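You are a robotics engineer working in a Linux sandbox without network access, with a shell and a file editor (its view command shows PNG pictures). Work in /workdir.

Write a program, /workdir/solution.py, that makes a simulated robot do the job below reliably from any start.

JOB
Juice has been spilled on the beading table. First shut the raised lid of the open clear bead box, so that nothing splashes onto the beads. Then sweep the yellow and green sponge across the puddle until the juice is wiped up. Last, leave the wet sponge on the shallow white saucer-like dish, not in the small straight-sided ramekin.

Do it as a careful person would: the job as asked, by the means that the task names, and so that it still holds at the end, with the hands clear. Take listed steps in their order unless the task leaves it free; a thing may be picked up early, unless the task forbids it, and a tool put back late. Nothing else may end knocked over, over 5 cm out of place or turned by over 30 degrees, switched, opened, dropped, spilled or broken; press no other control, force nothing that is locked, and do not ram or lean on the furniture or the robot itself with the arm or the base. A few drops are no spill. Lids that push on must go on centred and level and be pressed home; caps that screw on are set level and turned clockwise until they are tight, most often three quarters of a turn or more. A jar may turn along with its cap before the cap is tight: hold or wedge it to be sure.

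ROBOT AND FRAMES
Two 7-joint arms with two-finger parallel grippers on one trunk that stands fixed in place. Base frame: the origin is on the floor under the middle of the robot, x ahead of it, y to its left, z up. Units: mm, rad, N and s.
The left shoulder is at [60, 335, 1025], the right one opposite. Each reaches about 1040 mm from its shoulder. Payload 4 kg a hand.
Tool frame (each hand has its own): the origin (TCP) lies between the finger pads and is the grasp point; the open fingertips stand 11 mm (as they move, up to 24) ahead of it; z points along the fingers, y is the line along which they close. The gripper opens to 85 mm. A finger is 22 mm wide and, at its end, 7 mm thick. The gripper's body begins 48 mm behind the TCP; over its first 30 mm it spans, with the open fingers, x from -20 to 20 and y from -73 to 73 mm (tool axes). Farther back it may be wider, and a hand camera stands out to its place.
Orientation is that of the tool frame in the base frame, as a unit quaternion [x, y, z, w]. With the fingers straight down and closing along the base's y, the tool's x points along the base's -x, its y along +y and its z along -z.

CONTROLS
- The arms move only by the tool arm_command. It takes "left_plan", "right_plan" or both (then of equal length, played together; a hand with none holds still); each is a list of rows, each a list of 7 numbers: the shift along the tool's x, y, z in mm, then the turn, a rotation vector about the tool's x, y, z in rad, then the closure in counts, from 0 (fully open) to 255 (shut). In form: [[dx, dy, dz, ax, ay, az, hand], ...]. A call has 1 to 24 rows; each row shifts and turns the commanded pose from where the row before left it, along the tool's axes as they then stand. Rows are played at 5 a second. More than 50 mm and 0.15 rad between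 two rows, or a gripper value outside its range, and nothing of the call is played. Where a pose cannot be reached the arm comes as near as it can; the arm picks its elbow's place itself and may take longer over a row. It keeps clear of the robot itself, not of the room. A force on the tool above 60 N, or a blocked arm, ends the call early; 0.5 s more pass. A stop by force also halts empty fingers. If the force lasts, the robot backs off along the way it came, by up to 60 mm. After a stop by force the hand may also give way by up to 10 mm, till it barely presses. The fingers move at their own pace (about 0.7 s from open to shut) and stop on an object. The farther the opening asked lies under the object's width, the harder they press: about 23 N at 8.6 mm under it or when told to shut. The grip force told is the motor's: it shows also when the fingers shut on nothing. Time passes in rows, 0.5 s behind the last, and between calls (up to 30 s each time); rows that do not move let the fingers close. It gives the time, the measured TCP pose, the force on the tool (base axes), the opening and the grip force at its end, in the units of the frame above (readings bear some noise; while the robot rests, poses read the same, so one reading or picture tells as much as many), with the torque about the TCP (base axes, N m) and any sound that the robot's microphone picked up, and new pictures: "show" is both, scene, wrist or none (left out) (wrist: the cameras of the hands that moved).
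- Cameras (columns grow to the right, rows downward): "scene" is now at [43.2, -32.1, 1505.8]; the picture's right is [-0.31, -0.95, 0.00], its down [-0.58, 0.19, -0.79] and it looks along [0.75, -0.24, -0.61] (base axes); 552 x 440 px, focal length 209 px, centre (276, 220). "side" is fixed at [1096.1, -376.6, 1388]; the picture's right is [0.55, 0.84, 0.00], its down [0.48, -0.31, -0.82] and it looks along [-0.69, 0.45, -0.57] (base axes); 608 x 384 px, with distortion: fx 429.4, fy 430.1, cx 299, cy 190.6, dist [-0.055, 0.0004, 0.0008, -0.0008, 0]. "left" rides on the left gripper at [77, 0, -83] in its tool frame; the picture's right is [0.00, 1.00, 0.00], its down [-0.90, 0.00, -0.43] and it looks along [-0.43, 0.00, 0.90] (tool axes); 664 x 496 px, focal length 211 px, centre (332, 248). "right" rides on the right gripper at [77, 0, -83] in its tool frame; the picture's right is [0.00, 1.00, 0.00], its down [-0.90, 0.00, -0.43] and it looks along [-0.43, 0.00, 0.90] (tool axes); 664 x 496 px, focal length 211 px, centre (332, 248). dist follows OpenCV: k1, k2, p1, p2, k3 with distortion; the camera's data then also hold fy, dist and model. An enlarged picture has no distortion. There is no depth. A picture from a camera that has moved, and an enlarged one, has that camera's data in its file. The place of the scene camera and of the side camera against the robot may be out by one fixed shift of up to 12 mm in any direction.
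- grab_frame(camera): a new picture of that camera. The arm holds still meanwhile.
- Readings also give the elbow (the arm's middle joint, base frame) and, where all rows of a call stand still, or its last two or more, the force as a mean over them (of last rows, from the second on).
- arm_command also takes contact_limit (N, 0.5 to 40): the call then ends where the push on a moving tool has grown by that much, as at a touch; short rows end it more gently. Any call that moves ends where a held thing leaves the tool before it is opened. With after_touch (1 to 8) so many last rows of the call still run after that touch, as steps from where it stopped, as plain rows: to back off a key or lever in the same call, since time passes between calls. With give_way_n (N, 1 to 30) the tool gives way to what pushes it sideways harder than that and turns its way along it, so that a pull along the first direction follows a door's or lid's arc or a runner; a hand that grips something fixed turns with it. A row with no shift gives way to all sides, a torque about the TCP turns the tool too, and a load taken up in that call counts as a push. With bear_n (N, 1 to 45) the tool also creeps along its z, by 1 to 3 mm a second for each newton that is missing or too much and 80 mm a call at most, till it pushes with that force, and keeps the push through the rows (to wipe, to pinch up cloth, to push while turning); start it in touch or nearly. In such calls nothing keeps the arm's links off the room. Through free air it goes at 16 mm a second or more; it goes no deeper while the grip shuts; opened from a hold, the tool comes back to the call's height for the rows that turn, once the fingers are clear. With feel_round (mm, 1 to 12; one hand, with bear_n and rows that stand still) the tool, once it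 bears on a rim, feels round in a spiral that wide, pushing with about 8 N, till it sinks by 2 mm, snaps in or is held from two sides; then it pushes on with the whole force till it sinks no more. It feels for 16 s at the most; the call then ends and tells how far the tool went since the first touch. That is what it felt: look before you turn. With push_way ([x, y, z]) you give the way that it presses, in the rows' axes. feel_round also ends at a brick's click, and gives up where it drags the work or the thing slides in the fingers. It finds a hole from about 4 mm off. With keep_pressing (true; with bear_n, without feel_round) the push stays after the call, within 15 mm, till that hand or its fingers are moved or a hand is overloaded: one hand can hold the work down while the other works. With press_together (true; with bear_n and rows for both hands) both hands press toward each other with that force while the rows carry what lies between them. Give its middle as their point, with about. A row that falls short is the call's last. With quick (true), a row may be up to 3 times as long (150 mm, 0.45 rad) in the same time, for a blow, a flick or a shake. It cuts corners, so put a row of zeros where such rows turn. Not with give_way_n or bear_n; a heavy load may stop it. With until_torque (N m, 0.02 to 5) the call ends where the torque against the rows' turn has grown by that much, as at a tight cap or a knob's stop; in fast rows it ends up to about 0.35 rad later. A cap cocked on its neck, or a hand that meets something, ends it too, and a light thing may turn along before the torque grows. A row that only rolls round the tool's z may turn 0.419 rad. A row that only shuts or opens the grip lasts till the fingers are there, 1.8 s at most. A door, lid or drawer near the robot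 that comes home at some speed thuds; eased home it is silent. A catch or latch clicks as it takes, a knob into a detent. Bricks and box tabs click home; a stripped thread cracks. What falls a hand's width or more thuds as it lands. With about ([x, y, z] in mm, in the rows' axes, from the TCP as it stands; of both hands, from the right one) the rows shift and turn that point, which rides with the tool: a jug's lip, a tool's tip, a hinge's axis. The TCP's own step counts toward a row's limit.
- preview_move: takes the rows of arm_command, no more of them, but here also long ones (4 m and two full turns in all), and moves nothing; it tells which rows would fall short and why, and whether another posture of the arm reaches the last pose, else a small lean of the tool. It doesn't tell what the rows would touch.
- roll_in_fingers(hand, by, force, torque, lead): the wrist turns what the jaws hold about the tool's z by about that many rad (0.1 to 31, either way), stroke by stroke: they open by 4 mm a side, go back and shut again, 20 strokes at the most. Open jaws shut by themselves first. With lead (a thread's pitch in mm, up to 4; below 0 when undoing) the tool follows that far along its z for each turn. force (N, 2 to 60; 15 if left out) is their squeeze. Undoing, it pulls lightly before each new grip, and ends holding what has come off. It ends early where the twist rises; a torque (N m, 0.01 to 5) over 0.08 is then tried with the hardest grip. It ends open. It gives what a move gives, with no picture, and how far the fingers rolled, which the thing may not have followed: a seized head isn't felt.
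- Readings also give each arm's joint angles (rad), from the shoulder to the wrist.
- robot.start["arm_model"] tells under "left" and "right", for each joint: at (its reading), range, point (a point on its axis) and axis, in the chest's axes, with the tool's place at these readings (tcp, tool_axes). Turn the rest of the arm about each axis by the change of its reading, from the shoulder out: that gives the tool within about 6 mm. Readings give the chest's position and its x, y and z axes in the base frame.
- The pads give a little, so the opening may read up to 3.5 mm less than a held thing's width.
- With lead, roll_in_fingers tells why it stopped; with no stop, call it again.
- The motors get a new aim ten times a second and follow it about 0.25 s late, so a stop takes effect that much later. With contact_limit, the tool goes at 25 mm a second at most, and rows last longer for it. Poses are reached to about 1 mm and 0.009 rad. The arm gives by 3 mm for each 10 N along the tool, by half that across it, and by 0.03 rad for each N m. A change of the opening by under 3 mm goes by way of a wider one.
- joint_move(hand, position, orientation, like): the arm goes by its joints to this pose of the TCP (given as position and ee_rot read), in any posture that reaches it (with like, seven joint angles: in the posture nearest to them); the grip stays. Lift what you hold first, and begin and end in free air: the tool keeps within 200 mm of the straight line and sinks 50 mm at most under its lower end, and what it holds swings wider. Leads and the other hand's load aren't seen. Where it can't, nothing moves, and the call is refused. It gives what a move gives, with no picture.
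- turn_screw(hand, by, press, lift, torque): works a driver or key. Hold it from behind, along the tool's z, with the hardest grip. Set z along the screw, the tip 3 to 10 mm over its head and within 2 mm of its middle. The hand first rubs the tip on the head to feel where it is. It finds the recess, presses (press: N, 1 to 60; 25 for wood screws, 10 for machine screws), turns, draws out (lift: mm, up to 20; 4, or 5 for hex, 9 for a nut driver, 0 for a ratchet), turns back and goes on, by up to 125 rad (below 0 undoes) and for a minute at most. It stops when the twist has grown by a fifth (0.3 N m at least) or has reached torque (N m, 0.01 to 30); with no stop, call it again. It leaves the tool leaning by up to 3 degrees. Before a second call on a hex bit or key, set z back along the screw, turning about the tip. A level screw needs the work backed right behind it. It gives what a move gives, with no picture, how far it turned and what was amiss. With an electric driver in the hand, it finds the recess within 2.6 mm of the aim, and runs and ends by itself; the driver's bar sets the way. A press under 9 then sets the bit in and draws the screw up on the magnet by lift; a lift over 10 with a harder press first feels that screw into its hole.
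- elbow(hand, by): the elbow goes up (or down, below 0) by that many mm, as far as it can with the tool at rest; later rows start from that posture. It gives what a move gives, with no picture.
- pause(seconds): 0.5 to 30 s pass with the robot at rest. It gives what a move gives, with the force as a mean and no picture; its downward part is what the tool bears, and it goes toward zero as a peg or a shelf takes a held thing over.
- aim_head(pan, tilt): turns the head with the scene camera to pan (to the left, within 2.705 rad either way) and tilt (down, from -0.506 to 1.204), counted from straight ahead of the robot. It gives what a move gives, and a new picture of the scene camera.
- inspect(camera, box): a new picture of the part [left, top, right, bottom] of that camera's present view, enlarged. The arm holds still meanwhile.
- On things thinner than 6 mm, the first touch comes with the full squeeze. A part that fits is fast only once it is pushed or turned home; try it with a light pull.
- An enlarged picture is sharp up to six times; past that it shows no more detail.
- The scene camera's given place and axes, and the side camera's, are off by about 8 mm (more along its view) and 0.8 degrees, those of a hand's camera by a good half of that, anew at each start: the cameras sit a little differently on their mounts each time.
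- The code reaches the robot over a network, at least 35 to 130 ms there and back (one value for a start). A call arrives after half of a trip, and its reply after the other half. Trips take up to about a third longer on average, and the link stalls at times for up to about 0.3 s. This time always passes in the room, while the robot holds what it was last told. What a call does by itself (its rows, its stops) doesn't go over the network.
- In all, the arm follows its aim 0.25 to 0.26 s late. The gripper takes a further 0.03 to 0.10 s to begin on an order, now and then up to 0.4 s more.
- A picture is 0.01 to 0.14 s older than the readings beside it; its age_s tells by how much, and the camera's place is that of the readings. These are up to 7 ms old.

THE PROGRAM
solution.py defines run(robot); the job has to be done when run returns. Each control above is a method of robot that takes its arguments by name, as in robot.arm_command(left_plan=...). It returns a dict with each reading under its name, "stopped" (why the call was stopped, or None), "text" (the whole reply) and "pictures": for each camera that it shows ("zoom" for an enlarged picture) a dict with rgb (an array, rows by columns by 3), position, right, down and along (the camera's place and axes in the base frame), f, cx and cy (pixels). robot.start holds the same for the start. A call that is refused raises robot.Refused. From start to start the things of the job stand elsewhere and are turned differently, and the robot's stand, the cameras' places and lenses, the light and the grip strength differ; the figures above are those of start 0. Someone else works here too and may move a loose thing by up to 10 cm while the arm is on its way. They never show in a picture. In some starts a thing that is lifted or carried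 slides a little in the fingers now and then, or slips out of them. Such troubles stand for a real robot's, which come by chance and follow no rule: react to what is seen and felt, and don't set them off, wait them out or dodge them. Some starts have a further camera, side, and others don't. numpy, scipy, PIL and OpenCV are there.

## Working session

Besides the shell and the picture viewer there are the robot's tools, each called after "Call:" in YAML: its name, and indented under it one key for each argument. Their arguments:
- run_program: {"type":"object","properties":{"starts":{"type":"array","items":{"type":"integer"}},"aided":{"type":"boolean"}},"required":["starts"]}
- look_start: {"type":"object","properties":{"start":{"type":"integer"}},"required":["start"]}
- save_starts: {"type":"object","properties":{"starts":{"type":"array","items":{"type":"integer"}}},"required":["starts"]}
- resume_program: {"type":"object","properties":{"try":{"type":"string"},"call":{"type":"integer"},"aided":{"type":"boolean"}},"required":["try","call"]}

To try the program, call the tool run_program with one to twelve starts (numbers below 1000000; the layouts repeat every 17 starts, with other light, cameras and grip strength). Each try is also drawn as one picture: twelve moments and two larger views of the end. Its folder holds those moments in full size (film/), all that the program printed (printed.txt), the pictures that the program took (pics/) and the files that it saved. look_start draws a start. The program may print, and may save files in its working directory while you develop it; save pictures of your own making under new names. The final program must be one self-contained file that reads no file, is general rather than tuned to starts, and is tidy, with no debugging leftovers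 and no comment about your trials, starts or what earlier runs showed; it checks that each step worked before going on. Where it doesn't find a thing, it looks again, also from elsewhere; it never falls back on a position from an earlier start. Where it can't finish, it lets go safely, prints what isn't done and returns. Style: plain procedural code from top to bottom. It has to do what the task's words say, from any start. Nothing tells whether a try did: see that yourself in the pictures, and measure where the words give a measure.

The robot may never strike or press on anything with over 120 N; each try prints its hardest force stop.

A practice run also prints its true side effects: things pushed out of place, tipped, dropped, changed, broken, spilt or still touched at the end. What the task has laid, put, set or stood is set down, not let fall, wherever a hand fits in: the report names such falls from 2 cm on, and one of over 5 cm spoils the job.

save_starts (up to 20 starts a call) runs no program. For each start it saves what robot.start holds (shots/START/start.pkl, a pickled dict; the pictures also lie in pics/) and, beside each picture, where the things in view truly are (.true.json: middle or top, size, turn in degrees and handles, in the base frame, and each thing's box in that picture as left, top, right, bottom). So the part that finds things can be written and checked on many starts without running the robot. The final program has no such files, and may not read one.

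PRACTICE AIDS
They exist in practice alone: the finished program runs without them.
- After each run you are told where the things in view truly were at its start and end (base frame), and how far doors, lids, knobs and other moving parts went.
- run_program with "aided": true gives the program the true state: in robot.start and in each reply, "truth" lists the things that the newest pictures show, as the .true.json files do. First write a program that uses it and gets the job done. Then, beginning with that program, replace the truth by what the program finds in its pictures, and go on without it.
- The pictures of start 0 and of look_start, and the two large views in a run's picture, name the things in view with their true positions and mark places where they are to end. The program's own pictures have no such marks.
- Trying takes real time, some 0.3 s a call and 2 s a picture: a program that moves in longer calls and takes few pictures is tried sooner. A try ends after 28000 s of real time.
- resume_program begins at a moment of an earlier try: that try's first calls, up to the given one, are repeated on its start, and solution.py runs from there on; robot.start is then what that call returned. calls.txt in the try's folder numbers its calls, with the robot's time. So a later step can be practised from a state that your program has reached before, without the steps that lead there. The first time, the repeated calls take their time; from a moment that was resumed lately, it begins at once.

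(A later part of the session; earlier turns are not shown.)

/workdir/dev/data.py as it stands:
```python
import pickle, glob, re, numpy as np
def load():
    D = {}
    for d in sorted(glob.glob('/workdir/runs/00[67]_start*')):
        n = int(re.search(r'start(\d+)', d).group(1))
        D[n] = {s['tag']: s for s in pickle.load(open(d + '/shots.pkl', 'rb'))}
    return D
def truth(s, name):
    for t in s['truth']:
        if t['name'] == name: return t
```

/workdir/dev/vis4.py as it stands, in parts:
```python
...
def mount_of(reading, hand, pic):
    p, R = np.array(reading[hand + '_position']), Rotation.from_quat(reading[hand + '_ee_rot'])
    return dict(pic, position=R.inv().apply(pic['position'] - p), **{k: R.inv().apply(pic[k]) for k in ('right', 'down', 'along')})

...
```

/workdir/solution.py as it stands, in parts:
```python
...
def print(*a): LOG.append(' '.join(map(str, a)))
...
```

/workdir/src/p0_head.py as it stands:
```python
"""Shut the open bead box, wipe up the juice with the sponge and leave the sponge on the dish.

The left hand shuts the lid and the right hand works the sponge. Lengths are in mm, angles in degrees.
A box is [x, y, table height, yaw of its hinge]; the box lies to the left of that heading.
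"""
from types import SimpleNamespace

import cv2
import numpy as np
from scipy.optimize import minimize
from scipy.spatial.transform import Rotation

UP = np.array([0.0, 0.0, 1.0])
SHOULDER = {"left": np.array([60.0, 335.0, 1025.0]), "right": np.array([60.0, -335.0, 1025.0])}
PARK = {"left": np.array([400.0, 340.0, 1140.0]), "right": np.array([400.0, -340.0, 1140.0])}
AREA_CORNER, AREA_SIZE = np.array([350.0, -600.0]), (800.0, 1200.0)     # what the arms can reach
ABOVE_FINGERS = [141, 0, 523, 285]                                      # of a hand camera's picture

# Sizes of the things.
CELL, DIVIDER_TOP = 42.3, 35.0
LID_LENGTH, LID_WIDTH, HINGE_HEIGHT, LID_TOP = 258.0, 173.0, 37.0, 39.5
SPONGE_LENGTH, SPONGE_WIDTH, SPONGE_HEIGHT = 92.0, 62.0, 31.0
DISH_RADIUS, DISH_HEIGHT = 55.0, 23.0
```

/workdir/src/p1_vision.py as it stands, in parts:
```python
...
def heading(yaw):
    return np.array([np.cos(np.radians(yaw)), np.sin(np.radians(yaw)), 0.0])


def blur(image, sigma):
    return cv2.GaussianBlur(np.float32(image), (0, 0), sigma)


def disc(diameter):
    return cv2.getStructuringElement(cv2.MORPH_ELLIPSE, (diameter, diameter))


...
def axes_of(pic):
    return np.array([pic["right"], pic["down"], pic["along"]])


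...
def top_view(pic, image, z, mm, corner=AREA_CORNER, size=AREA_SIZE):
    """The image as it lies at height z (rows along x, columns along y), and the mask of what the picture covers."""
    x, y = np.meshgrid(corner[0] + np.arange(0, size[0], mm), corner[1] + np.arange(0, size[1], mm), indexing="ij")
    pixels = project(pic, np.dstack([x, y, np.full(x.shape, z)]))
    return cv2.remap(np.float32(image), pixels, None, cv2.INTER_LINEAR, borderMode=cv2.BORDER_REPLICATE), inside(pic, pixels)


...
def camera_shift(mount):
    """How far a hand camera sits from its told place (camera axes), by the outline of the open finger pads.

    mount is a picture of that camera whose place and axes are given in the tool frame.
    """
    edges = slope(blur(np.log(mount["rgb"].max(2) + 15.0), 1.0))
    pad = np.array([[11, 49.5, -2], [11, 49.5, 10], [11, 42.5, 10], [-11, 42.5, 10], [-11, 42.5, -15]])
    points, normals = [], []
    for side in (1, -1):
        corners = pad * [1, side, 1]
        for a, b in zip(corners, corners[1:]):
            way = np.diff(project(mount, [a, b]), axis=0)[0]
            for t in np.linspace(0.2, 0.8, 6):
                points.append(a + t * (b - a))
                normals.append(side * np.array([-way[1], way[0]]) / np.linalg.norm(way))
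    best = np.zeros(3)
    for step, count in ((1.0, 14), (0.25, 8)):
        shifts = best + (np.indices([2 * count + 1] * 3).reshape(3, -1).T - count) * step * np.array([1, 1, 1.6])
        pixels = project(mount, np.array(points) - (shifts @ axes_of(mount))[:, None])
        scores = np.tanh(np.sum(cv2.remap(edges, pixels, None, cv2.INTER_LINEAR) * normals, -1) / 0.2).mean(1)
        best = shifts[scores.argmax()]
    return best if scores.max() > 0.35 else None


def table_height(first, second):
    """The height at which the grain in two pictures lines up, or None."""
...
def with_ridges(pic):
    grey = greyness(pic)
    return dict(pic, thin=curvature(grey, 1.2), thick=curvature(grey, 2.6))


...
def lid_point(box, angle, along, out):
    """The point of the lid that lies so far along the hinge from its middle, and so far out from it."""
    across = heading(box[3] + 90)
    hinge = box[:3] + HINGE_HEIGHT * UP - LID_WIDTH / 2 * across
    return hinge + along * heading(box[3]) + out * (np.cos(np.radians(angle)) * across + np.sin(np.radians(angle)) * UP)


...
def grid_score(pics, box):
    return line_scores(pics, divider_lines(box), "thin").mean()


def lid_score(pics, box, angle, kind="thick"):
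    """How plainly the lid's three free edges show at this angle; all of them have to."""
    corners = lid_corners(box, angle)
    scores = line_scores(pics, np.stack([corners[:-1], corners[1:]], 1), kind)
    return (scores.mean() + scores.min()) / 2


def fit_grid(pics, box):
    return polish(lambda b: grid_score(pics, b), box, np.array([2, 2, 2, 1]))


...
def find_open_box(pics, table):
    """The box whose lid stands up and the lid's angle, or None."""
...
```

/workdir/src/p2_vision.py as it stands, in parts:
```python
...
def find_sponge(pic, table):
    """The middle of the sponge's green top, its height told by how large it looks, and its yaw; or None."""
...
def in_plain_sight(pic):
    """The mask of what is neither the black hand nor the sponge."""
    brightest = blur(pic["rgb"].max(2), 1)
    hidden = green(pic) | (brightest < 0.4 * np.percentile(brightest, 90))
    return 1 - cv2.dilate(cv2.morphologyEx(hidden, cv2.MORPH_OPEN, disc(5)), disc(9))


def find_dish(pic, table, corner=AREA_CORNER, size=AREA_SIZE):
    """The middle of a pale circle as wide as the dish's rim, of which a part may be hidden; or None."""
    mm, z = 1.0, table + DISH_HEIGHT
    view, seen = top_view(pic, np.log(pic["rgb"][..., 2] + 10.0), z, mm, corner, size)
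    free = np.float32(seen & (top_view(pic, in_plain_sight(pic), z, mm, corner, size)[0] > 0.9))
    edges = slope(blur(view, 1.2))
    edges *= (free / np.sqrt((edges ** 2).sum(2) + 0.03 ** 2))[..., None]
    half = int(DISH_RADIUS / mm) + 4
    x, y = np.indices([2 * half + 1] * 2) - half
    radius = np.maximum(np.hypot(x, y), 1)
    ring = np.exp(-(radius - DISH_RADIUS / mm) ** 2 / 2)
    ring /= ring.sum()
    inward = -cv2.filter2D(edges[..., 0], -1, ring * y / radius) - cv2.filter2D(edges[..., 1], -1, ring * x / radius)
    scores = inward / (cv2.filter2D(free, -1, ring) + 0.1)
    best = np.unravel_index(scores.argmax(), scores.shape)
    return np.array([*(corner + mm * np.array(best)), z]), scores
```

```bash
cd /workdir && python3 - <<'E'
s=open('src/p2_vision.py').read()
s=s.replace("    return np.array([*(corner + mm * np.array(best)), z]), scores\n",
"""    return np.array([*(corner + mm * np.array(best)), z]) if scores[best] > least else None
""").replace("def find_dish(pic, table, corner=AREA_CORNER, size=AREA_SIZE):","def find_dish(pic, table, least=0.65, corner=AREA_CORNER, size=AREA_SIZE):")
s+='''

def stains(pic, table, corner, size):
    """The patches on the table that are redder and darker than the wood round them, each as its points, largest first."""
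    view, seen = top_view(pic, np.log(blur(pic["rgb"], 1) + 5), table, 1.0, corner, size)
    free = seen & (top_view(pic, in_plain_sight(pic), table, 1.0, corner, size)[0] > 0.9)
    if not free.any():
        return []
    r, g, b = cv2.split(view - np.median(view[free], axis=0))
    juice = free & (r - g > 0.085) & (g - b > -0.05) & (g - b < 0.3) & (g > -0.9)
    count, labels = cv2.connectedComponents(cv2.morphologyEx(np.uint8(juice), cv2.MORPH_OPEN, disc(3)))
    return sorted((corner + np.argwhere(labels == label) for label in range(1, count)), key=len, reverse=True)


def find_puddle(pic, table):
    """The points of the largest stain, or None."""
    patches = stains(pic, table, AREA_CORNER, AREA_SIZE)
    return patches[0] if patches and len(patches[0]) > 800 else None


def juice_left(pic, table, spill):
    """The points of all stains on or near the place of the spill."""
    hull = cv2.convexHull(np.float32(spill))
    patches = stains(pic, table, spill.mean(0) - 120, (240, 240))
    near = [patch for patch in patches if len(patch) > 12 and cv2.pointPolygonTest(hull, tuple(patch.mean(0)), True) > -30]
    return np.vstack([np.empty((0, 2)), *near])
'''
open('src/p2_vision.py','w').write(s)
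E
cat > src/p3_motion.py <<'E'


# ---------------------------------------------------------------- moving and looking

def tool(yaw=0.0, tilt=0.0, roll=0.0):
    """A hand whose camera is on the side it heads for; tilt leans its fingers that way and roll to the right."""
    return Rotation.from_euler("ZXY", [yaw, -roll, -tilt], degrees=True) * Rotation.from_quat([1, 0, 0, 0])


def pose(bot, hand):
    return np.array(bot.last[hand + "_position"]), Rotation.from_quat(bot.last[hand + "_ee_rot"])


def move(bot, hand, way, step=40.0, **options):
    """Lead the tool through these poses. False where a contact_limit ended it on the way."""
    place, turn = pose(bot, hand)
    rows = []
    for goal, goal_turn in way:
        twist = (turn.inv() * goal_turn).as_rotvec()
        count = int(max(np.linalg.norm(goal - place) / step, np.linalg.norm(twist) / 0.13)) + 1
        for _ in range(count):
            rows.append([*turn.inv().apply((goal - place) / count), *(twist / count)])
            turn = turn * Rotation.from_rotvec(twist / count)
        place = goal
    plan = [[*map(float, row), bot.closure[hand]] for row in rows + [np.zeros(6)]]
    for first in range(0, len(plan), 24):
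        bot.last = bot.robot.arm_command(**{hand + "_plan": plan[first:first + 24]}, **options)
        if bot.last["stopped"] and "contact_limit" in options:
            return False
        require(not bot.last["stopped"], f"the {hand} hand was stopped: {bot.last['stopped']}")
    require(np.linalg.norm(pose(bot, hand)[0] - place) < 25, f"the {hand} hand cannot reach its aim")
    return True


def shift(bot, hand, by, **options):
    place, turn = pose(bot, hand)
    return move(bot, hand, [(place + by, turn)], **options)


def rise(bot, hand, z):
    if pose(bot, hand)[0][2] < z - 3:
        shift(bot, hand, (z - pose(bot, hand)[0][2]) * UP)


def set_fingers(bot, hand, closure):
    bot.closure[hand] = closure
    bot.last = bot.robot.arm_command(**{hand + "_plan": [[0, 0, 0, 0, 0, 0, closure]]})


def look(bot, hand, box=None):
    """A picture of that hand's camera, enlarged to the box if one is given, with the camera's true place."""
    if box:
        pic = bot.robot.inspect(camera=hand, box=box)["pictures"]["zoom"]
    else:
        pic = bot.robot.grab_frame(camera=hand)["pictures"][hand]
    return dict(pic, position=pic["position"] + bot.camera_shift[hand] @ axes_of(pic))


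def look_from(bot, hand, camera_place, tilt):
    """Bring the open hand's camera to this place and take a picture of what lies clear of the fingers."""
    turn = tool(tilt=tilt)
    bot.closure[hand] = OPEN
    move(bot, hand, [(np.array(camera_place) - turn.apply(CAMERA_MOUNT), turn)])
    return look(bot, hand, ABOVE_FINGERS)


def park(bot, hand):
    if bot.table is not None:
        rise(bot, hand, bot.table + SAFE_HEIGHT)
    move(bot, hand, [(PARK[hand], tool())])


def get_ready(bot):
    """Measure how each hand camera sits, and roll each hand round so that its camera is on the far side."""
    for hand in ("left", "right"):
        place, turn = pose(bot, hand)
        pic = bot.robot.start["pictures"][hand]
        mount = dict(pic, position=turn.inv().apply(pic["position"] - place),
                     **{axis: turn.inv().apply(pic[axis]) for axis in ("right", "down", "along")})
        bot.camera_shift[hand] = camera_shift(mount)
        arm = bot.robot.start["arm_model"][hand]
        inward = -np.sign(arm["at"][-1] * np.dot(arm["axis"][-1], arm["tool_axes"][2]))
        halfway = turn * Rotation.from_euler("z", 90 * inward, degrees=True)
        move(bot, hand, [(PARK[hand], turn), (PARK[hand], halfway), (PARK[hand], tool())])
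E
cat > src/p4_job.py <<'E'


# ---------------------------------------------------------------- step 1: the lid

def survey_boxes(bot):
    """Look for the open box, from more places if need be. Gives the box and its lid's angle, or None."""
    for x, y in ((660, 110), (620, 310), (560, -10)):
        pics = [with_ridges(look_from(bot, "left", [x, y + side, SURVEY_HEIGHT], 20)) for side in (100, -100)]
        bot.table = bot.table or table_height(*pics)
        found = bot.table and find_open_box(pics, bot.table)
        if found:
            return found
    return None


def round_lid(box, angle):
    """The pose with one finger on each side of the lid's near end; as it sinks, the lid rests on the lower finger."""
    side = 1 if heading(box[3])[0] > 0 else -1
    turn = tool(box[3] + 90 * (1 - side), 50, side * np.clip((90 - angle) / 2, -10, 40))
    tip = lid_point(box, angle, side * (26 - LID_LENGTH / 2), 140)
    return tip - turn.apply([0, -side * 30.5 * np.clip((70 - angle) / 40, 0, 1), 19]), turn


def lower_lid(bot, box, angle):
    """Ease the lid down between the fingers, and draw them out from under it when it is nearly shut."""
    place, turn = round_lid(box, angle)
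    back = turn.apply([0, 0, -110])
    move(bot, "left", [(place + back, turn)])
    pics = [with_ridges(look(bot, "left", ABOVE_FINGERS))]
    now = fit_grid(pics, box)
    require(grid_score(pics, now) > 0.25 and np.linalg.norm(now[:2] - box[:2]) < 15, "the box is not where it was")
    if not move(bot, "left", [(place, turn)], step=15, contact_limit=5):
        move(bot, "left", [(place + back, turn)])
        require(False, "the fingers met something on their way round the lid")
    bot.closure["left"] = ROUND_LID
    move(bot, "left", [round_lid(box, a) for a in np.linspace(angle - 5, 8, 19)], step=15, contact_limit=12)
    shift(bot, "left", -60 * np.sign(heading(box[3])[0]) * heading(box[3]), step=5)
    shift(bot, "left", 60 * UP)


def lid_is_down(bot):
    """Whether the lid's edges show lying on the box rather than raised. Notes where the box stands now."""
    for offset in ([-150, 40], [-100, -20], [-180, 100]):
        pics = [with_ridges(look_from(bot, "left", [*(bot.box[:2] + offset), bot.table + 440], 20))]
        box = fit_grid(pics, bot.box)
        if grid_score(pics, box) > 0.3:
            bot.box = np.array([*box[:2], *bot.box[2:]])
            raised = max(lid_score(pics, box, angle) for angle in np.arange(50.0, 119.0))
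            if lid_score(pics, box, 0, "thin") > raised:
                return True
    return False


def press_lid(bot):
    """Press the lid home near its catch. The touch has to come at a shut lid's height, and tells the table's."""
    turn = tool(tilt=30)
    touch = lid_point(bot.box, 0, -60 * np.sign(heading(bot.box[3])[0]), 150) - turn.apply([0, 0, 24])
    touch[2] = bot.table + LID_TOP + FINGERTIP_DROP
    bot.closure["left"] = SHUT
    move(bot, "left", [(touch + 70 * UP, turn), (touch + 25 * UP, turn)])
    touched = not move(bot, "left", [(touch - 15 * UP, turn)], step=4, contact_limit=6)
    error = pose(bot, "left")[0][2] - touch[2]
    shift(bot, "left", 60 * UP)
    require(touched and abs(error) < 10, "the lid does not lie at a shut lid's height")
    bot.table += error


def shut_lid(bot):
    if bot.box is None or not lid_is_down(bot):
        found = survey_boxes(bot)
        require(found, "no open box is in sight")
        bot.box, angle = found
        lower_lid(bot, bot.box, angle)
        require(lid_is_down(bot), "the lid is still up")
    press_lid(bot)
    park(bot, "left")


# ---------------------------------------------------------------- holding the sponge

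def survey_table(bot):
    """Look down on the table for the sponge, the dish and the puddle. Gives the sponge's middle and yaw."""
    sponge = dish = None
    for x, y in ((620, -100), (620, -330), (560, 60), (720, -200), (480, -150)):
        pic = look_from(bot, "right", [x, y, bot.table + 510], 10)
        sponge = sponge or find_sponge(pic, bot.table)
        dish = find_dish(pic, bot.table) if dish is None else dish
        if bot.spill is None:
            bot.spill = bot.juice = find_puddle(pic, bot.table)
        if sponge and dish is not None and bot.spill is not None:
            break
    bot.dish = dish
    require(sponge, "the sponge is not in sight")
    require(bot.spill is not None, "the puddle is not in sight")
    return sponge


def holding(bot):
    return bot.closure["right"] == GRIP and bot.last["right_gripper_force"] > 2


def hand_yaw(bot):
    ahead = pose(bot, "right")[1].apply([1, 0, 0])
    return np.degrees(np.arctan2(ahead[1], ahead[0]))


def grip_pose(middle, yaw, z):
    """The pose at height z for a sponge with this middle, heading along it away from the shoulder."""
    away = middle - SHOULDER["right"]
    bearing = np.degrees(np.arctan2(away[1], away[0]))
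    yaw = bearing + (yaw - bearing + 90) % 180 - 90
    return np.array([*middle[:2], z]) - PAD_AHEAD * heading(yaw), tool(yaw, GRIP_TILT)


def pick_up_sponge(bot):
    """Hover till the sponge is seen to lie right under the hand, grip it gently by its sides and lift it a little."""
    rise(bot, "right", bot.table + SAFE_HEIGHT)
    middle, yaw = survey_table(bot)
    bot.closure["right"] = ROUND_SPONGE
    move(bot, "right", [grip_pose(middle, yaw, bot.table + SAFE_HEIGHT)])
    for _ in range(5):
        move(bot, "right", [grip_pose(middle, yaw, middle[2] + 60)])
        seen = find_sponge(look(bot, "right"), bot.table)
        require(seen, "the sponge is not where it was")
        steady = np.linalg.norm(seen[0][:2] - middle[:2]) < 3
        middle, yaw = seen
        if steady:
            break
    top = middle[2] if middle[2] > bot.table + SPONGE_HEIGHT + 12 else bot.table + SPONGE_HEIGHT
    move(bot, "right", [grip_pose(middle, yaw, top + 35)], step=15)
    move(bot, "right", [grip_pose(middle, yaw, top - 2)], step=5, contact_limit=3)
    require(pose(bot, "right")[0][2] < top + 5, "the fingers met something on their way round the sponge")
    set_fingers(bot, "right", GRIP)
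    require(holding(bot), "the fingers closed on nothing")
    shift(bot, "right", max(bot.table + CARRY_HEIGHT - pose(bot, "right")[0][2], 12) * UP, step=15)
    require(holding(bot), "the sponge slipped out")


def box_distance(box, point):
    offset = point[:2] - box[:2]
    beyond = np.abs([offset @ heading(box[3])[:2], offset @ heading(box[3] + 90)[:2]]) - [LID_LENGTH / 2, LID_WIDTH / 2]
    return np.linalg.norm(np.maximum(beyond, 0))


def carry(bot, goal):
    """Carry the sponge low, round the box, till its middle is over the goal and the hand heads straight ahead."""
    start, yaw = pose(bot, "right")[0], hand_yaw(bot)
    end = np.array([*goal[:2], bot.table + CARRY_HEIGHT]) - bot.held
    way = []
    for t in np.linspace(0, 1, int(np.linalg.norm(end - start) / 25) + 2)[:-1]:
        place = np.array([*(start + t * (end - start))[:2], max(start[2], end[2])])
        outward = np.array([*(place[:2] - bot.box[:2]), 0])
        while box_distance(bot.box, place) < 80:
            place += 2 * outward / np.linalg.norm(outward)
        way.append((place, tool(yaw * (1 - t), GRIP_TILT)))
    move(bot, "right", way + [(end, tool(0, GRIP_TILT))], step=30)
    require(holding(bot), "the sponge slipped out")


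def lower_sponge(bot):
    """Lower the sponge till it touches. Gives whether it did."""
    depth = pose(bot, "right")[0][2] - bot.table - FINGERTIP_DROP + 4
    return not shift(bot, "right", -depth * UP, step=4, contact_limit=2)


def dish_near(bot, pic, least):
    """Look for the dish about where it last was. Gives how far it has moved, or None where it isn't seen."""
    dish = None if bot.dish is None else find_dish(pic, bot.table, least, bot.dish[:2] - 180, (360, 360))
    if dish is None:
        return None
    moved, bot.dish = np.linalg.norm(dish - bot.dish), dish
    return moved


# ---------------------------------------------------------------- step 2: the juice

def stroke_end(bot, x, edge, side):
    """Where a stroke toward that side ends: past the juice's edge, as far as the box and the dish leave room."""
    for past in np.arange(SPONGE_WIDTH / 2, -SPONGE_WIDTH / 2 + 8, -2.0):
        end = np.array([x, edge + side * past])
        flank = end + np.outer([-1, 0, 1], [SPONGE_LENGTH / 2, 0]) + [0, side * SPONGE_WIDTH / 2]
        if all(box_distance(bot.box, point) > 15 and (bot.dish is None or np.linalg.norm(point - bot.dish[:2]) > DISH_RADIUS + 20)
               for point in flank):
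            break
    return end


def sweep(bot, x, low, high):
    """Set the sponge down beside the juice and sweep it to and fro across, from y = high to low, with a light push."""
    carry(bot, stroke_end(bot, x, high, 1))
    require(lower_sponge(bot), "the sponge did not touch the table")
    for edge, side in ((low, -1), (high, 1)) * 2:
        dish_near(bot, look(bot, "right"), 0.6)
        place, turn = pose(bot, "right")
        end = np.array([*stroke_end(bot, x, edge, side), place[2]]) - bot.held
        move(bot, "right", [(end, tool(0, GRIP_TILT))], step=10, bear_n=3, push_way=turn.inv().apply(-UP).tolist())
        require(holding(bot), "the sponge slipped out")
    rise(bot, "right", bot.table + CARRY_HEIGHT)


def wipe_up(bot):
    if not holding(bot):
        pick_up_sponge(bot)
    for _ in range(3):
        low, high = bot.juice.min(0), bot.juice.max(0)
        lanes = int((high[0] - low[0]) / (SPONGE_LENGTH - 10)) + 1
        for lane in range(lanes):
            sweep(bot, low[0] + (lane + 0.5) / lanes * (high[0] - low[0]), low[1], high[1])
        carry(bot, [bot.spill[:, 0].min() - 85, bot.spill[:, 1].mean()])
        pic = look(bot, "right")
        dish_near(bot, pic, 0.6)
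        bot.juice = juice_left(pic, bot.table, bot.spill)
        if not len(bot.juice):
            return
    require(False, "juice is left on the table")


# ---------------------------------------------------------------- step 3: the dish

def let_go(bot):
    set_fingers(bot, "right", ROUND_SPONGE)
    shift(bot, "right", 40 * UP, step=10)


def centre_over_dish(bot):
    """Bring the sponge over the dish till the rim is seen to lie round it. Gives whether it does."""
    for _ in range(4):
        carry(bot, bot.dish)
        moved = dish_near(bot, look(bot, "right"), 0.45)
        if moved is not None and moved < 5:
            return True
        for offset in ([-45, 0], [0, 90], [-100, 0]):
            if moved is None:
                carry(bot, bot.dish[:2] + offset)
                moved = dish_near(bot, look(bot, "right"), 0.6)
        if moved is None:
            break
    return False


def leave_on_dish(bot):
    if not holding(bot):
        pick_up_sponge(bot)
    centred = bot.dish is not None and centre_over_dish(bot)
    if not centred:
        carry(bot, bot.spill.mean(0))
    lower_sponge(bot)
    let_go(bot)
    require(centred, "the dish is not in sight")
    rise(bot, "right", bot.table + SAFE_HEIGHT)
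    pic = look(bot, "right", ABOVE_FINGERS)
    sponge = find_sponge(pic, bot.table)
    require(sponge and dish_near(bot, pic, 0.45) is not None, "the sponge and the dish are not seen together")
    require(np.linalg.norm(sponge[0][:2] - bot.dish[:2]) < 20, "the sponge lies off the dish's middle")


# ---------------------------------------------------------------- the job

def attempt(bot, name, step, tries):
    """Try a step till its checks pass. Gives whether they did."""
    for _ in range(tries):
        try:
            step(bot)
            return True
        except (RuntimeError, bot.robot.Refused) as trouble:
            print(f"{name}: {trouble}")
    return False


def clear_hands(bot):
    if holding(bot):
        lower_sponge(bot)
        let_go(bot)
    for hand in ("right", "left"):
        park(bot, hand)


def run(robot):
    bot = SimpleNamespace(robot=robot, last=robot.start, closure={"left": OPEN, "right": OPEN}, camera_shift={},
                          table=None, box=None, dish=None, spill=None, juice=None, held=PAD_AHEAD * heading(0))
    steps = [("Get the hands ready", get_ready, 1), ("Shut the lid", shut_lid, 3), ("Wipe up the juice", wipe_up, 6),
             ("Leave the sponge on the dish", leave_on_dish, 6)]
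    while steps and attempt(bot, *steps[0]):
        steps.pop(0)
    if not attempt(bot, "Clear the hands", clear_hands, 2):
        print("Not done: Clear the hands")
    for name, _, _ in steps:
        print(f"Not done: {name}")
E
python3 - <<'E'
s=open('/workdir/src/p0_head.py').read()
s=s.replace('''ABOVE_FINGERS = [141, 0, 523, 285]                                      # of a hand camera's picture
''','''CAMERA_MOUNT = np.array([77.0, 0.0, -83.0])                             # in the tool frame
ABOVE_FINGERS = [141, 0, 523, 285]                                      # of a hand camera's picture
SURVEY_HEIGHT = 1240.0                                                  # of a hand camera, over the floor
''')
s+='''
# Closures of the fingers. The sponge is soft: a harder grip would crush it and squeeze it out sideways.
OPEN, ROUND_SPONGE, ROUND_LID, GRIP, SHUT = 0, 33, 95, 130, 255

# The hand at work: its lean, where its pads and tips then are from the TCP, and the TCP's heights over the table.
GRIP_TILT, PAD_AHEAD, FINGERTIP_DROP = 30.0, 5.5, 26.4
CARRY_HEIGHT, SAFE_HEIGHT = 66.0, 190.0


def require(condition, trouble):
    """End the present try at a step where a check fails."""
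    if not condition:
        raise RuntimeError(trouble)
'''
open('/workdir/src/p0_head.py','w').write(s)
s=open('/workdir/src/p1_vision.py').read()
s=s.replace("return best if scores.max() > 0.35 else None","return best if scores.max() > 0.35 else np.zeros(3)")
open('/workdir/src/p1_vision.py','w').write(s)
E
cat > dev/trace.py <<'E'


# ---- development trace (not part of the final program)
import pickle as _pk
_LOG = open("log.txt", "w", buffering=1)
_SHOTS = []
np.set_printoptions(precision=1, suppress=True, linewidth=200)
def _wrap(name, show):
    f = globals()[name]
    def g(*a, **k):
        try:
            r = f(*a, **k)
        except RuntimeError as e:
            _LOG.write(f"{name} RAISED {e}\n"); raise
        _LOG.write(f"{name}: {show(r, *a, **k)}\n")
        return r
    globals()[name] = g
def _state(r, bot, hand, *a, **k):
    l = bot.last
    extra = [x for x in l['text'].split('\n') if not x.startswith(('left', 'right', 'chest', 'head', 'time_s')) and 'as much as was asked' not in x]
    err = np.array(l[hand + '_position']) - a[0][-1][0] if a and isinstance(a[0], list) else ''
    return f"{hand} t={l['time_s']} {np.array(l[hand + '_position'])} err{err} F{l[hand + '_force']} w={l[hand + '_gripper_width']} g={l[hand + '_gripper_force']} {l['stopped'] or ''} {extra or ''}"
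def _shot(r, bot, hand, *a):
    _SHOTS.append(dict(pic=r, cam=hand, read={k: v for k, v in bot.last.items() if k != 'pictures'}, table=bot.table, spill=bot.spill, dish=bot.dish, box=bot.box))
    return f"#{len(_SHOTS) - 1}"
_wrap("move", _state); _wrap("set_fingers", _state); _wrap("look", _shot)
for _n in ("camera_shift", "table_height", "find_open_box", "find_sponge", "find_dish", "lid_is_down"):
    _wrap(_n, lambda r, *a, **k: r)
for _n in ("find_puddle", "juice_left"):
    _wrap(_n, lambda r, *a, **k: None if r is None else (len(r), r.min(0), r.max(0)) if len(r) else 0)
_run = run
def run(robot):
    try:
        _run(robot)
    finally:
        _pk.dump(_SHOTS, open("shots.pkl", "wb"))
E
cat > build.sh <<'E'
#!/bin/sh
cd /workdir
cat src/p0_head.py src/p1_vision.py src/p2_vision.py src/p3_motion.py src/p4_job.py > solution.py
[ "$1" = trace ] && cat dev/trace.py >> solution.py
python3 -m py_compile solution.py && wc -l solution.py
E
chmod +x build.sh && ./build.sh trace
cd dev && cat > t5.py <<'E'
from data import *
import time
exec(''.join(open(f'../src/{f}.py').read() for f in ('p0_head','p1_vision','p2_vision','p3_motion')))
D=pickle.load(open('/tmp/D.pkl','rb')); np.set_printoptions(precision=1,suppress=True,linewidth=220)
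import vis4
for n in D:
    P=truth(D[n]['L2'],'far bead box lid')['pivot']; Q=np.array([P[0]-90,P[1]-158])
    o=[]
    for k in ('R1','R2','L2'):
        p=stains(D[n][k]['pic'],740,AREA_CORNER,AREA_SIZE); o.append(f"{[len(x) for x in p[:3]]} {p[0].min(0)-Q}{p[0].max(0)-Q}")
    sp=find_puddle(D[n]['R2']['pic'],740); j=juice_left(D[n]['puddle']['pic'],740,sp); o.append(f"{len(j)} {j.min(0)-Q}{j.max(0)-Q}")
    s=pickle.load(open(f'../shots/{n-17}/start.pkl','rb'))
    for h in ('left','right'):
        m=vis4.mount_of(s,h,s['pictures'][h]); o.append(camera_shift(m)-vis4.camera_shift(m,[m['rgb']])[0])
    print(n,*o,sep=' | ')
E
python3 t5.py
```

```text
725 solution.py
17 | [4639, 101, 5] [-20. -59.][59. 27.] | [3833, 45, 33] [-18. -56.][58. 27.] | [3061, 1734, 1674] [-21. -57.][58. 29.] | 4232 [-20.8 -53.9][58.2 30.1] | [0.  0.  0.2] | [ 0.   0.  -0.1]
18 | [4595] [-20. -52.][58. 34.] | [4609] [-20. -52.][59. 34.] | [3283, 405, 383] [-13. -58.][59. 28.] | 4238 [-19.9 -51.7][59.1 32.3] | [0.  0.  0.2] | [0.  0.  0.1]
19 | [4411, 177] [-20. -56.][58. 29.] | [4313] [-19. -55.][58. 29.] | [2376, 1556, 1487] [-18. -59.][57. 26.] | 4269 [-20.  -55.3][58.  29.7] | [ 0.   0.  -0.1] | [0.  0.  0.2]
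20 | [4736, 96, 11] [-20. -55.][59. 31.] | [4719, 8] [-21. -55.][58. 31.] | [4205, 508, 367] [-19. -59.][52. 25.] | 4175 [-20.4 -54.2][57.6 30.8] | [0.  0.  0.1] | [0. 0. 0.]
21 | [4498, 380, 155] [-21. -60.][58. 26.] | [4438, 232, 5] [-21. -56.][56. 29.] | [1975, 1284, 1160] [-21. -58.][51. 26.] | 4386 [-21.3 -55.2][57.7 29.8] | [0. 0. 0.] | [ 0.   0.  -0.1]
22 | [4565, 101, 8] [-21. -55.][57. 31.] | [4662, 90] [-22. -55.][57. 31.] | [2125, 966, 785] [-18. -50.][56. 31.] | 4280 [-21.9 -54.8][57.1 31.2] | [ 0.   0.  -0.3] | [0.  0.  0.1]
23 | [4853, 8] [-17. -57.][63. 30.] | [4769, 11] [-16. -56.][63. 30.] | [4278, 413, 379] [-21. -57.][55. 29.] | 4246 [-18.4 -54.4][59.6 29.6] | [ 0.   0.  -0.1] | [ 0.   0.  -0.1]
24 | [4565, 5] [-23. -56.][56. 30.] | [4550] [-23. -55.][55. 30.] | [3017, 975, 517] [-15. -59.][57. 27.] | 4174 [-21.9 -53.7][56.1 30.3] | [0.  0.  0.3] | [ 0.   0.  -0.1]
25 | [4517] [-21. -60.][57. 25.] | [4524] [-21. -59.][57. 26.] | [3139, 1125, 459] [-14. -52.][61. 34.] | 4137 [-21.4 -56.4][56.6 28.6] | [0.  0.  0.3] | [0. 0. 0.]
26 | [4843, 10, 10] [-19. -54.][60. 34.] | [4831, 14] [-18. -54.][60. 33.] | [3295, 893, 522] [-14. -58.][60. 30.] | 4426 [-17.1 -55.5][59.9 31.5] | [0.  0.  0.1] | [ 0.   0.  -0.2]
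27 | [4564, 191, 24] [-21. -53.][58. 32.] | [4491, 90, 5] [-20. -53.][57. 32.] | [3088, 810, 648] [-16. -58.][57. 28.] | 4008 [-20.5 -53.4][57.5 31.6] | [0. 0. 0.] | [0.  0.2 0.1]
28 | [4426, 14] [-21. -56.][56. 30.] | [4553] [-22. -56.][56. 29.] | [2253, 1117, 986] [-18. -55.][56. 31.] | 4112 [-21.3 -54.8][56.7 30.2] | [ 0.   0.  -0.2] | [ 0.   0.  -0.1]
29 | [4560, 8] [-23. -59.][55. 26.] | [4604, 8] [-23. -58.][56. 27.] | [2841, 786, 432] [-14. -59.][55. 26.] | 4072 [-22.1 -55.5][55.9 28.5] | [ 0.   0.  -0.4] | [ 0.   0.  -0.2]
30 | [4865, 148, 8] [-17. -55.][63. 32.] | [4858, 8, 8] [-16. -55.][63. 31.] | [4438, 472, 435] [-19. -60.][59. 27.] | 4288 [-17.8 -56.9][61.2 29.1] | [0.  0.  0.3] | [0.  0.  0.3]
31 | [4663, 8, 5] [-21. -56.][58. 30.] | [4606, 12] [-21. -56.][57. 30.] | [3010, 573, 440] [-13. -58.][59. 29.] | 4261 [-21.3 -53.9][57.7 31.1] | [0. 0. 0.] | [ 0.   0.  -0.1]
32 | [4692, 312, 8] [-21. -53.][58. 33.] | [4686, 31, 17] [-23. -52.][56. 34.] | [4412, 404, 328] [-14. -60.][56. 25.] | 4081 [-21.5 -48.5][56.5 33.5] | [0.  0.  0.2] | [0.  0.  0.1]
33 | [4531, 301] [-24. -56.][54. 30.] | [4384] [-23. -56.][54. 28.] | [2136, 1524, 1398] [-17. -58.][58. 27.] | 4339 [-22.4 -56.4][56.6 29.6] | [0.  0.  0.2] | [0. 0. 0.]
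```

```bash
cd /workdir && python3 - <<'E'
s=open('src/p2_vision.py').read()
s=s.replace('''    if not free.any():
        return []
    r, g, b = cv2.split(view - np.median(view[free], axis=0))
''','''    wood = free & (view[..., 0] - view[..., 2] > 0.15)
    if not wood.any():
        return []
    r, g, b = cv2.split(view - np.median(view[wood], axis=0))
''')
open('src/p2_vision.py','w').write(s)
E
./build.sh trace; cd dev; python3 t5.py | cut -c1-170 | head -6
```

```text
726 solution.py
17 | [4626, 89, 5] [-20. -59.][59. 27.] | [3827, 45, 32] [-18. -55.][58. 27.] | [2459, 337, 322] [-19. -56.][57. 24.] | 4229 [-20.8 -53.9][58.2 29.1] | [0.  0.  0.2] | [ 
18 | [4591] [-20. -52.][58. 34.] | [4607] [-20. -52.][59. 34.] | [2902, 354, 267] [ -9. -57.][58. 27.] | 4236 [-19.9 -51.7][59.1 32.3] | [0.  0.  0.2] | [0.  0.  0.1]
19 | [4398, 146] [-20. -56.][58. 29.] | [4297] [-19. -55.][58. 29.] | [1427, 289, 281] [-13. -58.][56. 21.] | 4268 [-20.  -55.3][58.  29.7] | [ 0.   0.  -0.1] | [0.  0.  
20 | [4805, 195, 129] [-20. -55.][59. 32.] | [4780, 23, 16] [-21. -55.][58. 32.] | [3966, 341, 175] [-16. -59.][51. 24.] | 4170 [-20.5 -53.3][57.5 30.7] | [0.  0.  0.1] |
21 | [4493, 269, 132] [-21. -60.][58. 26.] | [4438, 233, 5] [-21. -56.][56. 29.] | [1023, 525, 471] [ -2. -57.][49. 19.] | 4386 [-21.3 -55.2][57.7 29.8] | [0. 0. 0.] | [ 
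22 | [4556, 70] [-21. -55.][57. 31.] | [4656, 83] [-22. -55.][57. 31.] | [1530, 381, 271] [-11. -44.][54. 29.] | 4275 [-21.9 -54.8][57.1 31.2] | [ 0.   0.  -0.3] | [0.  0
```

Call:
run_program:
  starts: [34,35,38]

```text
start 34: the program ran to its end; ended at 296 s after 200 calls; force stops 0; side effects: none; picture: runs/008_start34/film.png
truly, at the start (base frame, mm): far bead box lid middle [771.0, 5.0, 864.0], turned to 100.0 degrees (shut 0.0, open 115.0); sponge middle [666.0, -31.0, 756.0]; repair dish middle [537.0, -231.0, 752.0], turned 115.0 degrees
truly, at the end (base frame, mm): far bead box lid middle [772.0, 110.0, 778.0], turned to -0.0 degrees (shut 0.0, open 115.0); sponge middle [537.0, -230.0, 779.0]; repair dish middle [537.0, -231.0, 752.0], turned 115.0 degrees; short bracelet bar middle [552.0, 552.0, 803.0], turned -142.0 degrees; bracelet price sign middle [562.0, 548.0, 804.0], turned -142.0 degrees
truly, parts that move: far bead box lid turns from 0 (shut) to 115 (open) degrees: 100 at the start, -0 to 100 on the way, -0 at the end; silver link turns from 0 (shut) to 75 (open) degrees: -0.1 at the start, -0.1 to -0.1 on the way, -0.1 at the end; near bead box lid turns from 0 (shut) to 115 (open) degrees: -0 at the start, -0 to -0 on the way, -0 at the end; silver link turns from 0 (shut) to 75 (open) degrees: 0 at the start, 0 to 0 on the way, 0 at the end; silver link turns from 0 (shut) to 75 (open) degrees: 0 at the start, 0 to 0 on the way, 0 at the end; silver link turns from 0 (shut) to 75 (open) degrees: -0.1 at the start, -0.1 to -0.1 on the way, -0.1 at the end
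Leave the sponge on the dish: the sponge and the dish are not seen together
Leave the sponge on the dish: the sponge and the dish are not seen together
Leave the sponge on the dish: the sponge and the dish are not seen together
Leave the sponge on the dish: the sponge and the dish are not seen together
Leave the sponge on the dish: the dish is not in sight
Leave the sponge on the dish: the sponge and the dish are not seen together
Not done: Leave the sponge on the dish

start 35: the program ran to its end; ended at 30 s after 15 calls; force stops 0; side effects: sponge was laid on the spill, not wiped over it; picture: runs/008_start35/film.png
truly, at the start (base frame, mm): far bead box lid middle [821.0, 105.0, 864.0], turned to 100.0 degrees (shut 0.0, open 115.0); sponge middle [626.0, 64.0, 756.0]; repair dish middle [555.0, -132.0, 752.0], turned 39.0 degrees
truly, at the end (base frame, mm): far bead box lid middle [821.0, 105.0, 864.0], turned to 100.0 degrees (shut 0.0, open 115.0); sponge middle [626.0, 64.0, 756.0]; repair dish middle [555.0, -132.0, 752.0], turned 39.0 degrees
truly, parts that move: far bead box lid turns from 0 (shut) to 115 (open) degrees: 100 at the start, 100 to 100 on the way, 100 at the end; near bead box lid turns from 0 (shut) to 115 (open) degrees: -0 at the start, -0 to -0 on the way, -0 at the end
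Shut the lid: the left hand cannot reach its aim
Shut the lid: the left hand cannot reach its aim
Shut the lid: the left hand cannot reach its aim
Not done: Shut the lid
Not done: Wipe up the juice
Not done: Leave the sponge on the dish

start 38: the program ran to its end; ended at 299 s after 218 calls; force stops 0; side effects: none; picture: runs/008_start38/film.png
truly, at the start (base frame, mm): far bead box lid middle [771.0, 55.0, 864.0], turned to 100.0 degrees (shut 0.0, open 115.0); sponge middle [485.0, 67.0, 756.0]; repair dish middle [628.0, -253.0, 752.0], turned 37.0 degrees
truly, at the end (base frame, mm): far bead box lid middle [772.0, 160.0, 778.0], turned to -0.0 degrees (shut 0.0, open 115.0); sponge middle [705.0, -98.0, 756.0]; repair dish middle [628.0, -253.0, 752.0], turned 37.0 degrees; short bracelet bar middle [552.0, 602.0, 803.0], turned -142.0 degrees
truly, parts that move: far bead box lid turns from 0 (shut) to 115 (open) degrees: 100 at the start, -0 to 100 on the way, -0 at the end; near bead box lid turns from 0 (shut) to 115 (open) degrees: -0 at the start, -0 to -0 on the way, -0 at the end; silver link turns from 0 (shut) to 75 (open) degrees: 0 at the start, 0 to 0 on the way, 0 at the end
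Leave the sponge on the dish: the dish is not in sight
Leave the sponge on the dish: the dish is not in sight
Leave the sponge on the dish: the dish is not in sight
Leave the sponge on the dish: the dish is not in sight
Leave the sponge on the dish: the dish is not in sight
Leave the sponge on the dish: the dish is not in sight
Not done: Leave the sponge on the dish
```

```bash
cd /workdir; cut -c1-230 runs/008_start35/log.txt | head -20; echo; cut -c1-200 runs/008_start34/log.txt | head -100
```

```text
camera_shift: [0.5 4.8 0.8]
move: left t=7.3 [ 399.7  340.3 1140.4] err[-0.3  0.3  0.4] F[0.1, -0.5, 0.0] w=85.2 g=0.1  
camera_shift: [-0.8 -3.8  4. ]
move: right t=15.7 [ 400.4 -339.  1140.4] err[0.4 1.  0.4] F[-0.8, 0.2, 0.0] w=85.4 g=0.0  
move: left t=17.8 [ 616.8  209.  1133.4] err[ 0.8 -1.  -2.3] F[-0.2, -0.8, 0.3] w=85.2 g=0.2  
look: #0
move RAISED the left hand cannot reach its aim
move: left t=21.6 [ 614.7  211.2 1137.2] err[-1.3  1.2  1.5] F[-0.1, 0.3, -0.8] w=85.2 g=0.0  
look: #1
move RAISED the left hand cannot reach its aim
move: left t=24.6 [ 616.1  210.  1137.8] err[0.1 0.  2.1] F[-0.6, -0.7, 0.4] w=85.2 g=0.1  
look: #2
move RAISED the left hand cannot reach its aim
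move: right t=27.1 [ 400.4 -340.1 1140.2] err[ 0.4 -0.1  0.2] F[-0.2, -0.1, -0.8] w=85.4 g=0.0  
move: left t=29.6 [ 397.9  340.5 1141.6] err[-2.1  0.5  1.6] F[-0.3, -0.8, 0.5] w=85.2 g=0.0  

camera_shift: [ 1.2 -0.5 15.2]
move: left t=9.6 [ 400.2  340.  1140.2] err[0.2 0.  0.2] F[0.5, -0.8, 0.1] w=85.2 g=0.1  
camera_shift: [-2.   8.  -6.4]
move: right t=19.5 [ 399.7 -339.9 1140.2] err[-0.3  0.1  0.2] F[-0.2, 0.3, -1.0] w=85.2 g=0.2  
move: left t=21.7 [ 614.8  209.4 1135.5] err[-1.2 -0.6 -0.2] F[-0.6, 0.8, 0.1] w=85.2 g=0.0  
look: #0
move: left t=23.8 [ 616.6   10.  1137.9] err[0.6 0.  2.2] F[0.5, 0.1, -0.2] w=85.2 g=0.1  
look: #1
table_height: 742.0
find_open_box: (array([768.3, 111.2, 739.8,   0.2]), np.float64(101.0))
move: left t=29.1 [567.4  -9.  994.5] err[ 0.4  1.7 -2.2] F[-0.1, 0.0, 0.8] w=85.2 g=0.0  
look: #2
move: left t=34.4 [650.2  -4.6 927.4] err[-1.  -1.   1.1] F[0.4, -0.1, 0.7] w=85.2 g=0.1  
move: left t=43.4 [650.7 147.5 824.8] err[ 0.1  0.1 -0.4] F[-1.0, 1.0, -0.4] w=53.9 g=0.2  
move: left t=46.8 [590.1 145.8 823.9] err[-0.6 -1.5 -0.9] F[-0.1, -0.9, -0.3] w=53.5 g=0.1  ['heard: click']
move: left t=48.0 [592.  146.4 884.8] err[1.9 0.6 0.9] F[-0.4, -0.4, 0.0] w=53.5 g=0.1  
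move: left t=51.1 [ 570.6  151.5 1074.6] err[-3.8  0.3 -3.1] F[0.2, 0.5, 0.7] w=85.2 g=0.0  
look: #3
lid_is_down: True
move: left t=53.7 [700.2 175.  835.5] err[2.6 0.6 2.6] F[0.8, 0.7, -0.9] w=0.0 g=17.4  
move: left t=56.4 [698.2 172.9 806.1] err[ 0.6 -1.5 13.2] F[-1.0, -0.6, 0.1] w=0.0 g=12.3 stopped in row 10 (left hand): the force on the tool changed by as much as was asked; the commanded pose now l
move: left t=57.6 [697.6 173.6 866.7] err[-0.6  0.7  0.6] F[-0.3, -0.2, 0.0] w=0.0 g=17.9  
move: left t=58.9 [698.3 172.8 930. ] err[ 0.7 -0.8 -0.2] F[-0.2, -0.3, -0.4] w=0.0 g=17.5  
move: left t=61.9 [ 399.5  343.1 1140.3] err[-0.5  3.1  0.3] F[-1.2, 0.3, 0.0] w=0.0 g=17.7  
move: right t=64.3 [ 560.5 -100.2 1154. ] err[ 1.9 -0.2 -1.1] F[-0.3, -0.3, -0.5] w=85.2 g=0.0  
look: #4
find_sponge: (array([669.9, -30.2, 773.7]), 172.4557342529297)
find_dish: [ 541.  -229.   763.2]
find_puddle: (3860, array([ 667., -188.]), array([ 741., -105.]))
move: right t=67.0 [662.8 -29.5 929.1] err[-1.6 -0.1 -1.1] F[-1.0, -0.1, 0.1] w=74.3 g=0.1  
move: right t=68.4 [663.3 -30.1 835.9] err[-1.1 -0.7  2.2] F[-0.2, -0.7, 0.3] w=74.3 g=0.0  
look: #5
find_sponge: (array([667.4, -31.5, 770.4]), 172.23817443847656)
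move: right t=69.7 [664.1 -30.2 805.7] err[ 2.1  0.5 -0.5] F[0.1, 0.0, 0.3] w=74.3 g=0.1  
move: right t=72.2 [662.1 -30.  771.1] err[0.1 0.7 1.9] F[-0.2, -0.7, 0.4] w=73.7 g=0.1  
set_fingers: right t=73.9 [661.8 -29.3 773.2] err F[-0.7, -0.2, 3.0] w=44.5 g=6.5  
move: right t=75.3 [662.6 -30.2 803.8] err[ 0.8 -0.9 -2.4] F[-0.1, 0.0, 0.0] w=43.4 g=5.1  
move: right t=77.1 [698.3 -74.8 805.4] err[-0.2 -0.8 -0.8] F[0.1, -0.3, 0.0] w=43.4 g=4.9  
move: right t=79.7 [697.8 -74.4 776.3] err[-0.5  0.4 13.7] F[0.5, 0.3, 1.5] w=43.9 g=5.8 stopped in row 10 (right hand): the force on the tool changed by as much as was asked; the commanded pose now l
look: #6
find_dish: None
move: right t=83.6 [ 698.1 -217.9  774.1] err[-0.4  1.1 -2.2] F[0.7, 0.7, 2.3] w=43.9 g=6.5  
look: #7
find_dish: None
move: right t=87.6 [699.1 -77.3 773.5] err[ 0.6 -3.3 -0.6] F[-0.6, -1.8, 3.3] w=43.9 g=5.6  
look: #8
find_dish: None
move: right t=91.6 [ 697.8 -213.9  773.8] err[-0.7  5.1  0.3] F[-0.1, 2.6, 3.3] w=43.9 g=6.3  
look: #9
find_dish: None
move: right t=95.4 [699.2 -76.9 773.6] err[ 0.7 -2.9 -0.2] F[0.1, -1.7, 3.4] w=43.9 g=6.2  
move: right t=96.4 [698.3 -74.3 804.2] err[-0.9  2.6 -2. ] F[-0.1, -1.0, -0.7] w=43.8 g=5.5  
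move: right t=98.6 [ 576.1 -142.7  807.6] err[-0.4  0.7  1.4] F[-0.2, -0.1, -0.2] w=43.8 g=5.7  
look: #10
find_dish: [ 537.  -230.   763.2]
juice_left: 0
move: right t=100.6 [ 532.3 -231.8  806.5] err[ 0.8 -1.8  0.3] F[0.4, 1.4, -0.6] w=43.8 g=5.5  
look: #11
find_dish: None
move: right t=102.2 [ 485.9 -229.1  806.7] err[-0.6  0.9  0.5] F[-0.9, -0.4, 0.0] w=43.8 g=4.9  
look: #12
find_dish: [ 537.  -231.   763.2]
move: right t=103.9 [ 532.2 -232.4  807.2] err[ 0.7 -1.4  1. ] F[0.1, -0.2, -0.2] w=43.8 g=6.0  
look: #13
find_dish: None
move: right t=105.5 [ 485.7 -230.2  805.2] err[-0.8  0.8 -1. ] F[0.8, -0.2, -0.7] w=43.8 g=4.8  
look: #14
find_dish: [ 537.  -231.   763.2]
move: right t=107.1 [ 533.1 -230.5  805.6] err[ 1.6  0.5 -0.6] F[-0.2, -0.6, -0.3] w=43.8 g=4.8  
look: #15
find_dish: None
move: right t=108.6 [ 487.7 -230.8  805.5] err[ 1.2  0.2 -0.7] F[0.2, 0.0, -0.6] w=43.8 g=5.4  
look: #16
find_dish: [ 537.  -231.   763.2]
move: right t=110.2 [ 530.2 -231.4  807. ] err[-1.3 -0.4  0.8] F[0.1, 0.3, 0.1] w=43.8 g=5.5  
look: #17
find_dish: [ 537.  -231.   763.2]
move: right t=112.0 [ 530.1 -231.3  795.5] err[-0.1  0.1 32.9] F[-0.8, -0.2, 2.6] w=44.0 g=5.2 stopped in row 5 (right hand): the force on the tool changed by as much as was asked; the commanded pose 
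set_fingers: right t=113.2 [ 530.1 -231.4  795.4] err F[0.0, -0.1, 1.3] w=74.0 g=0.1  
move: right t=115.0 [ 529.8 -231.3  834.7] err[-0.3  0.1 -0.7] F[0.1, -1.2, 0.2] w=74.0 g=0.1  
move: right t=117.4 [ 529.9 -230.3  930.4] err[0.1 1.  0.2] F[-0.9, 0.2, 0.5] w=74.0 g=0.1  
look: #18
find_sponge: None
move: right t=119.9 [ 558.8 -100.2 1156. ] err[ 0.2 -0.2  0.9] F[-0.7, 0.2, -0.5] w=84.7 g=0.1  
look: #19
find_sponge: (array([ 539.4, -231.2,  787.3]), 0.4140821397304535)
find_dish: None
move: right t=122.3 [ 559.2 -332.3 1155.1] err[ 0.6 -2.3  0. ] F[0.3, 0.1, -0.4] w=84.7 g=0.1  
look: #20
find_dish: None
move: right t=125.7 [ 496.7   61.1 1152.3] err[-1.9  1.1 -2.8] F[1.1, -0.6, 0.6] w=84.7 g=0.1  
look: #21
find_dish: None
move: right t=128.8 [ 659.3 -200.4 1155. ] err[ 0.7 -0.4 -0.1] F[0.1, -0.1, 0.3] w=84.7 g=0.1  
look: #22
find_dish: [ 542.  -230.   763.2]
move: right t=131.9 [ 530.4 -230.1  930.2] err[-3.5  1.2  0. ] F[-0.2, 0.6, 0.4] w=74.1 g=0.0  
move: right t=133.8 [ 535.2 -231.1  848.1] err[1.3 0.2 0.8] F[1.0, -0.6, -0.4] w=74.1 g=0.1  
look: #23
find_sponge: (array([ 536.3, -231.5,  792.2]), 0.5559262633323669)
```

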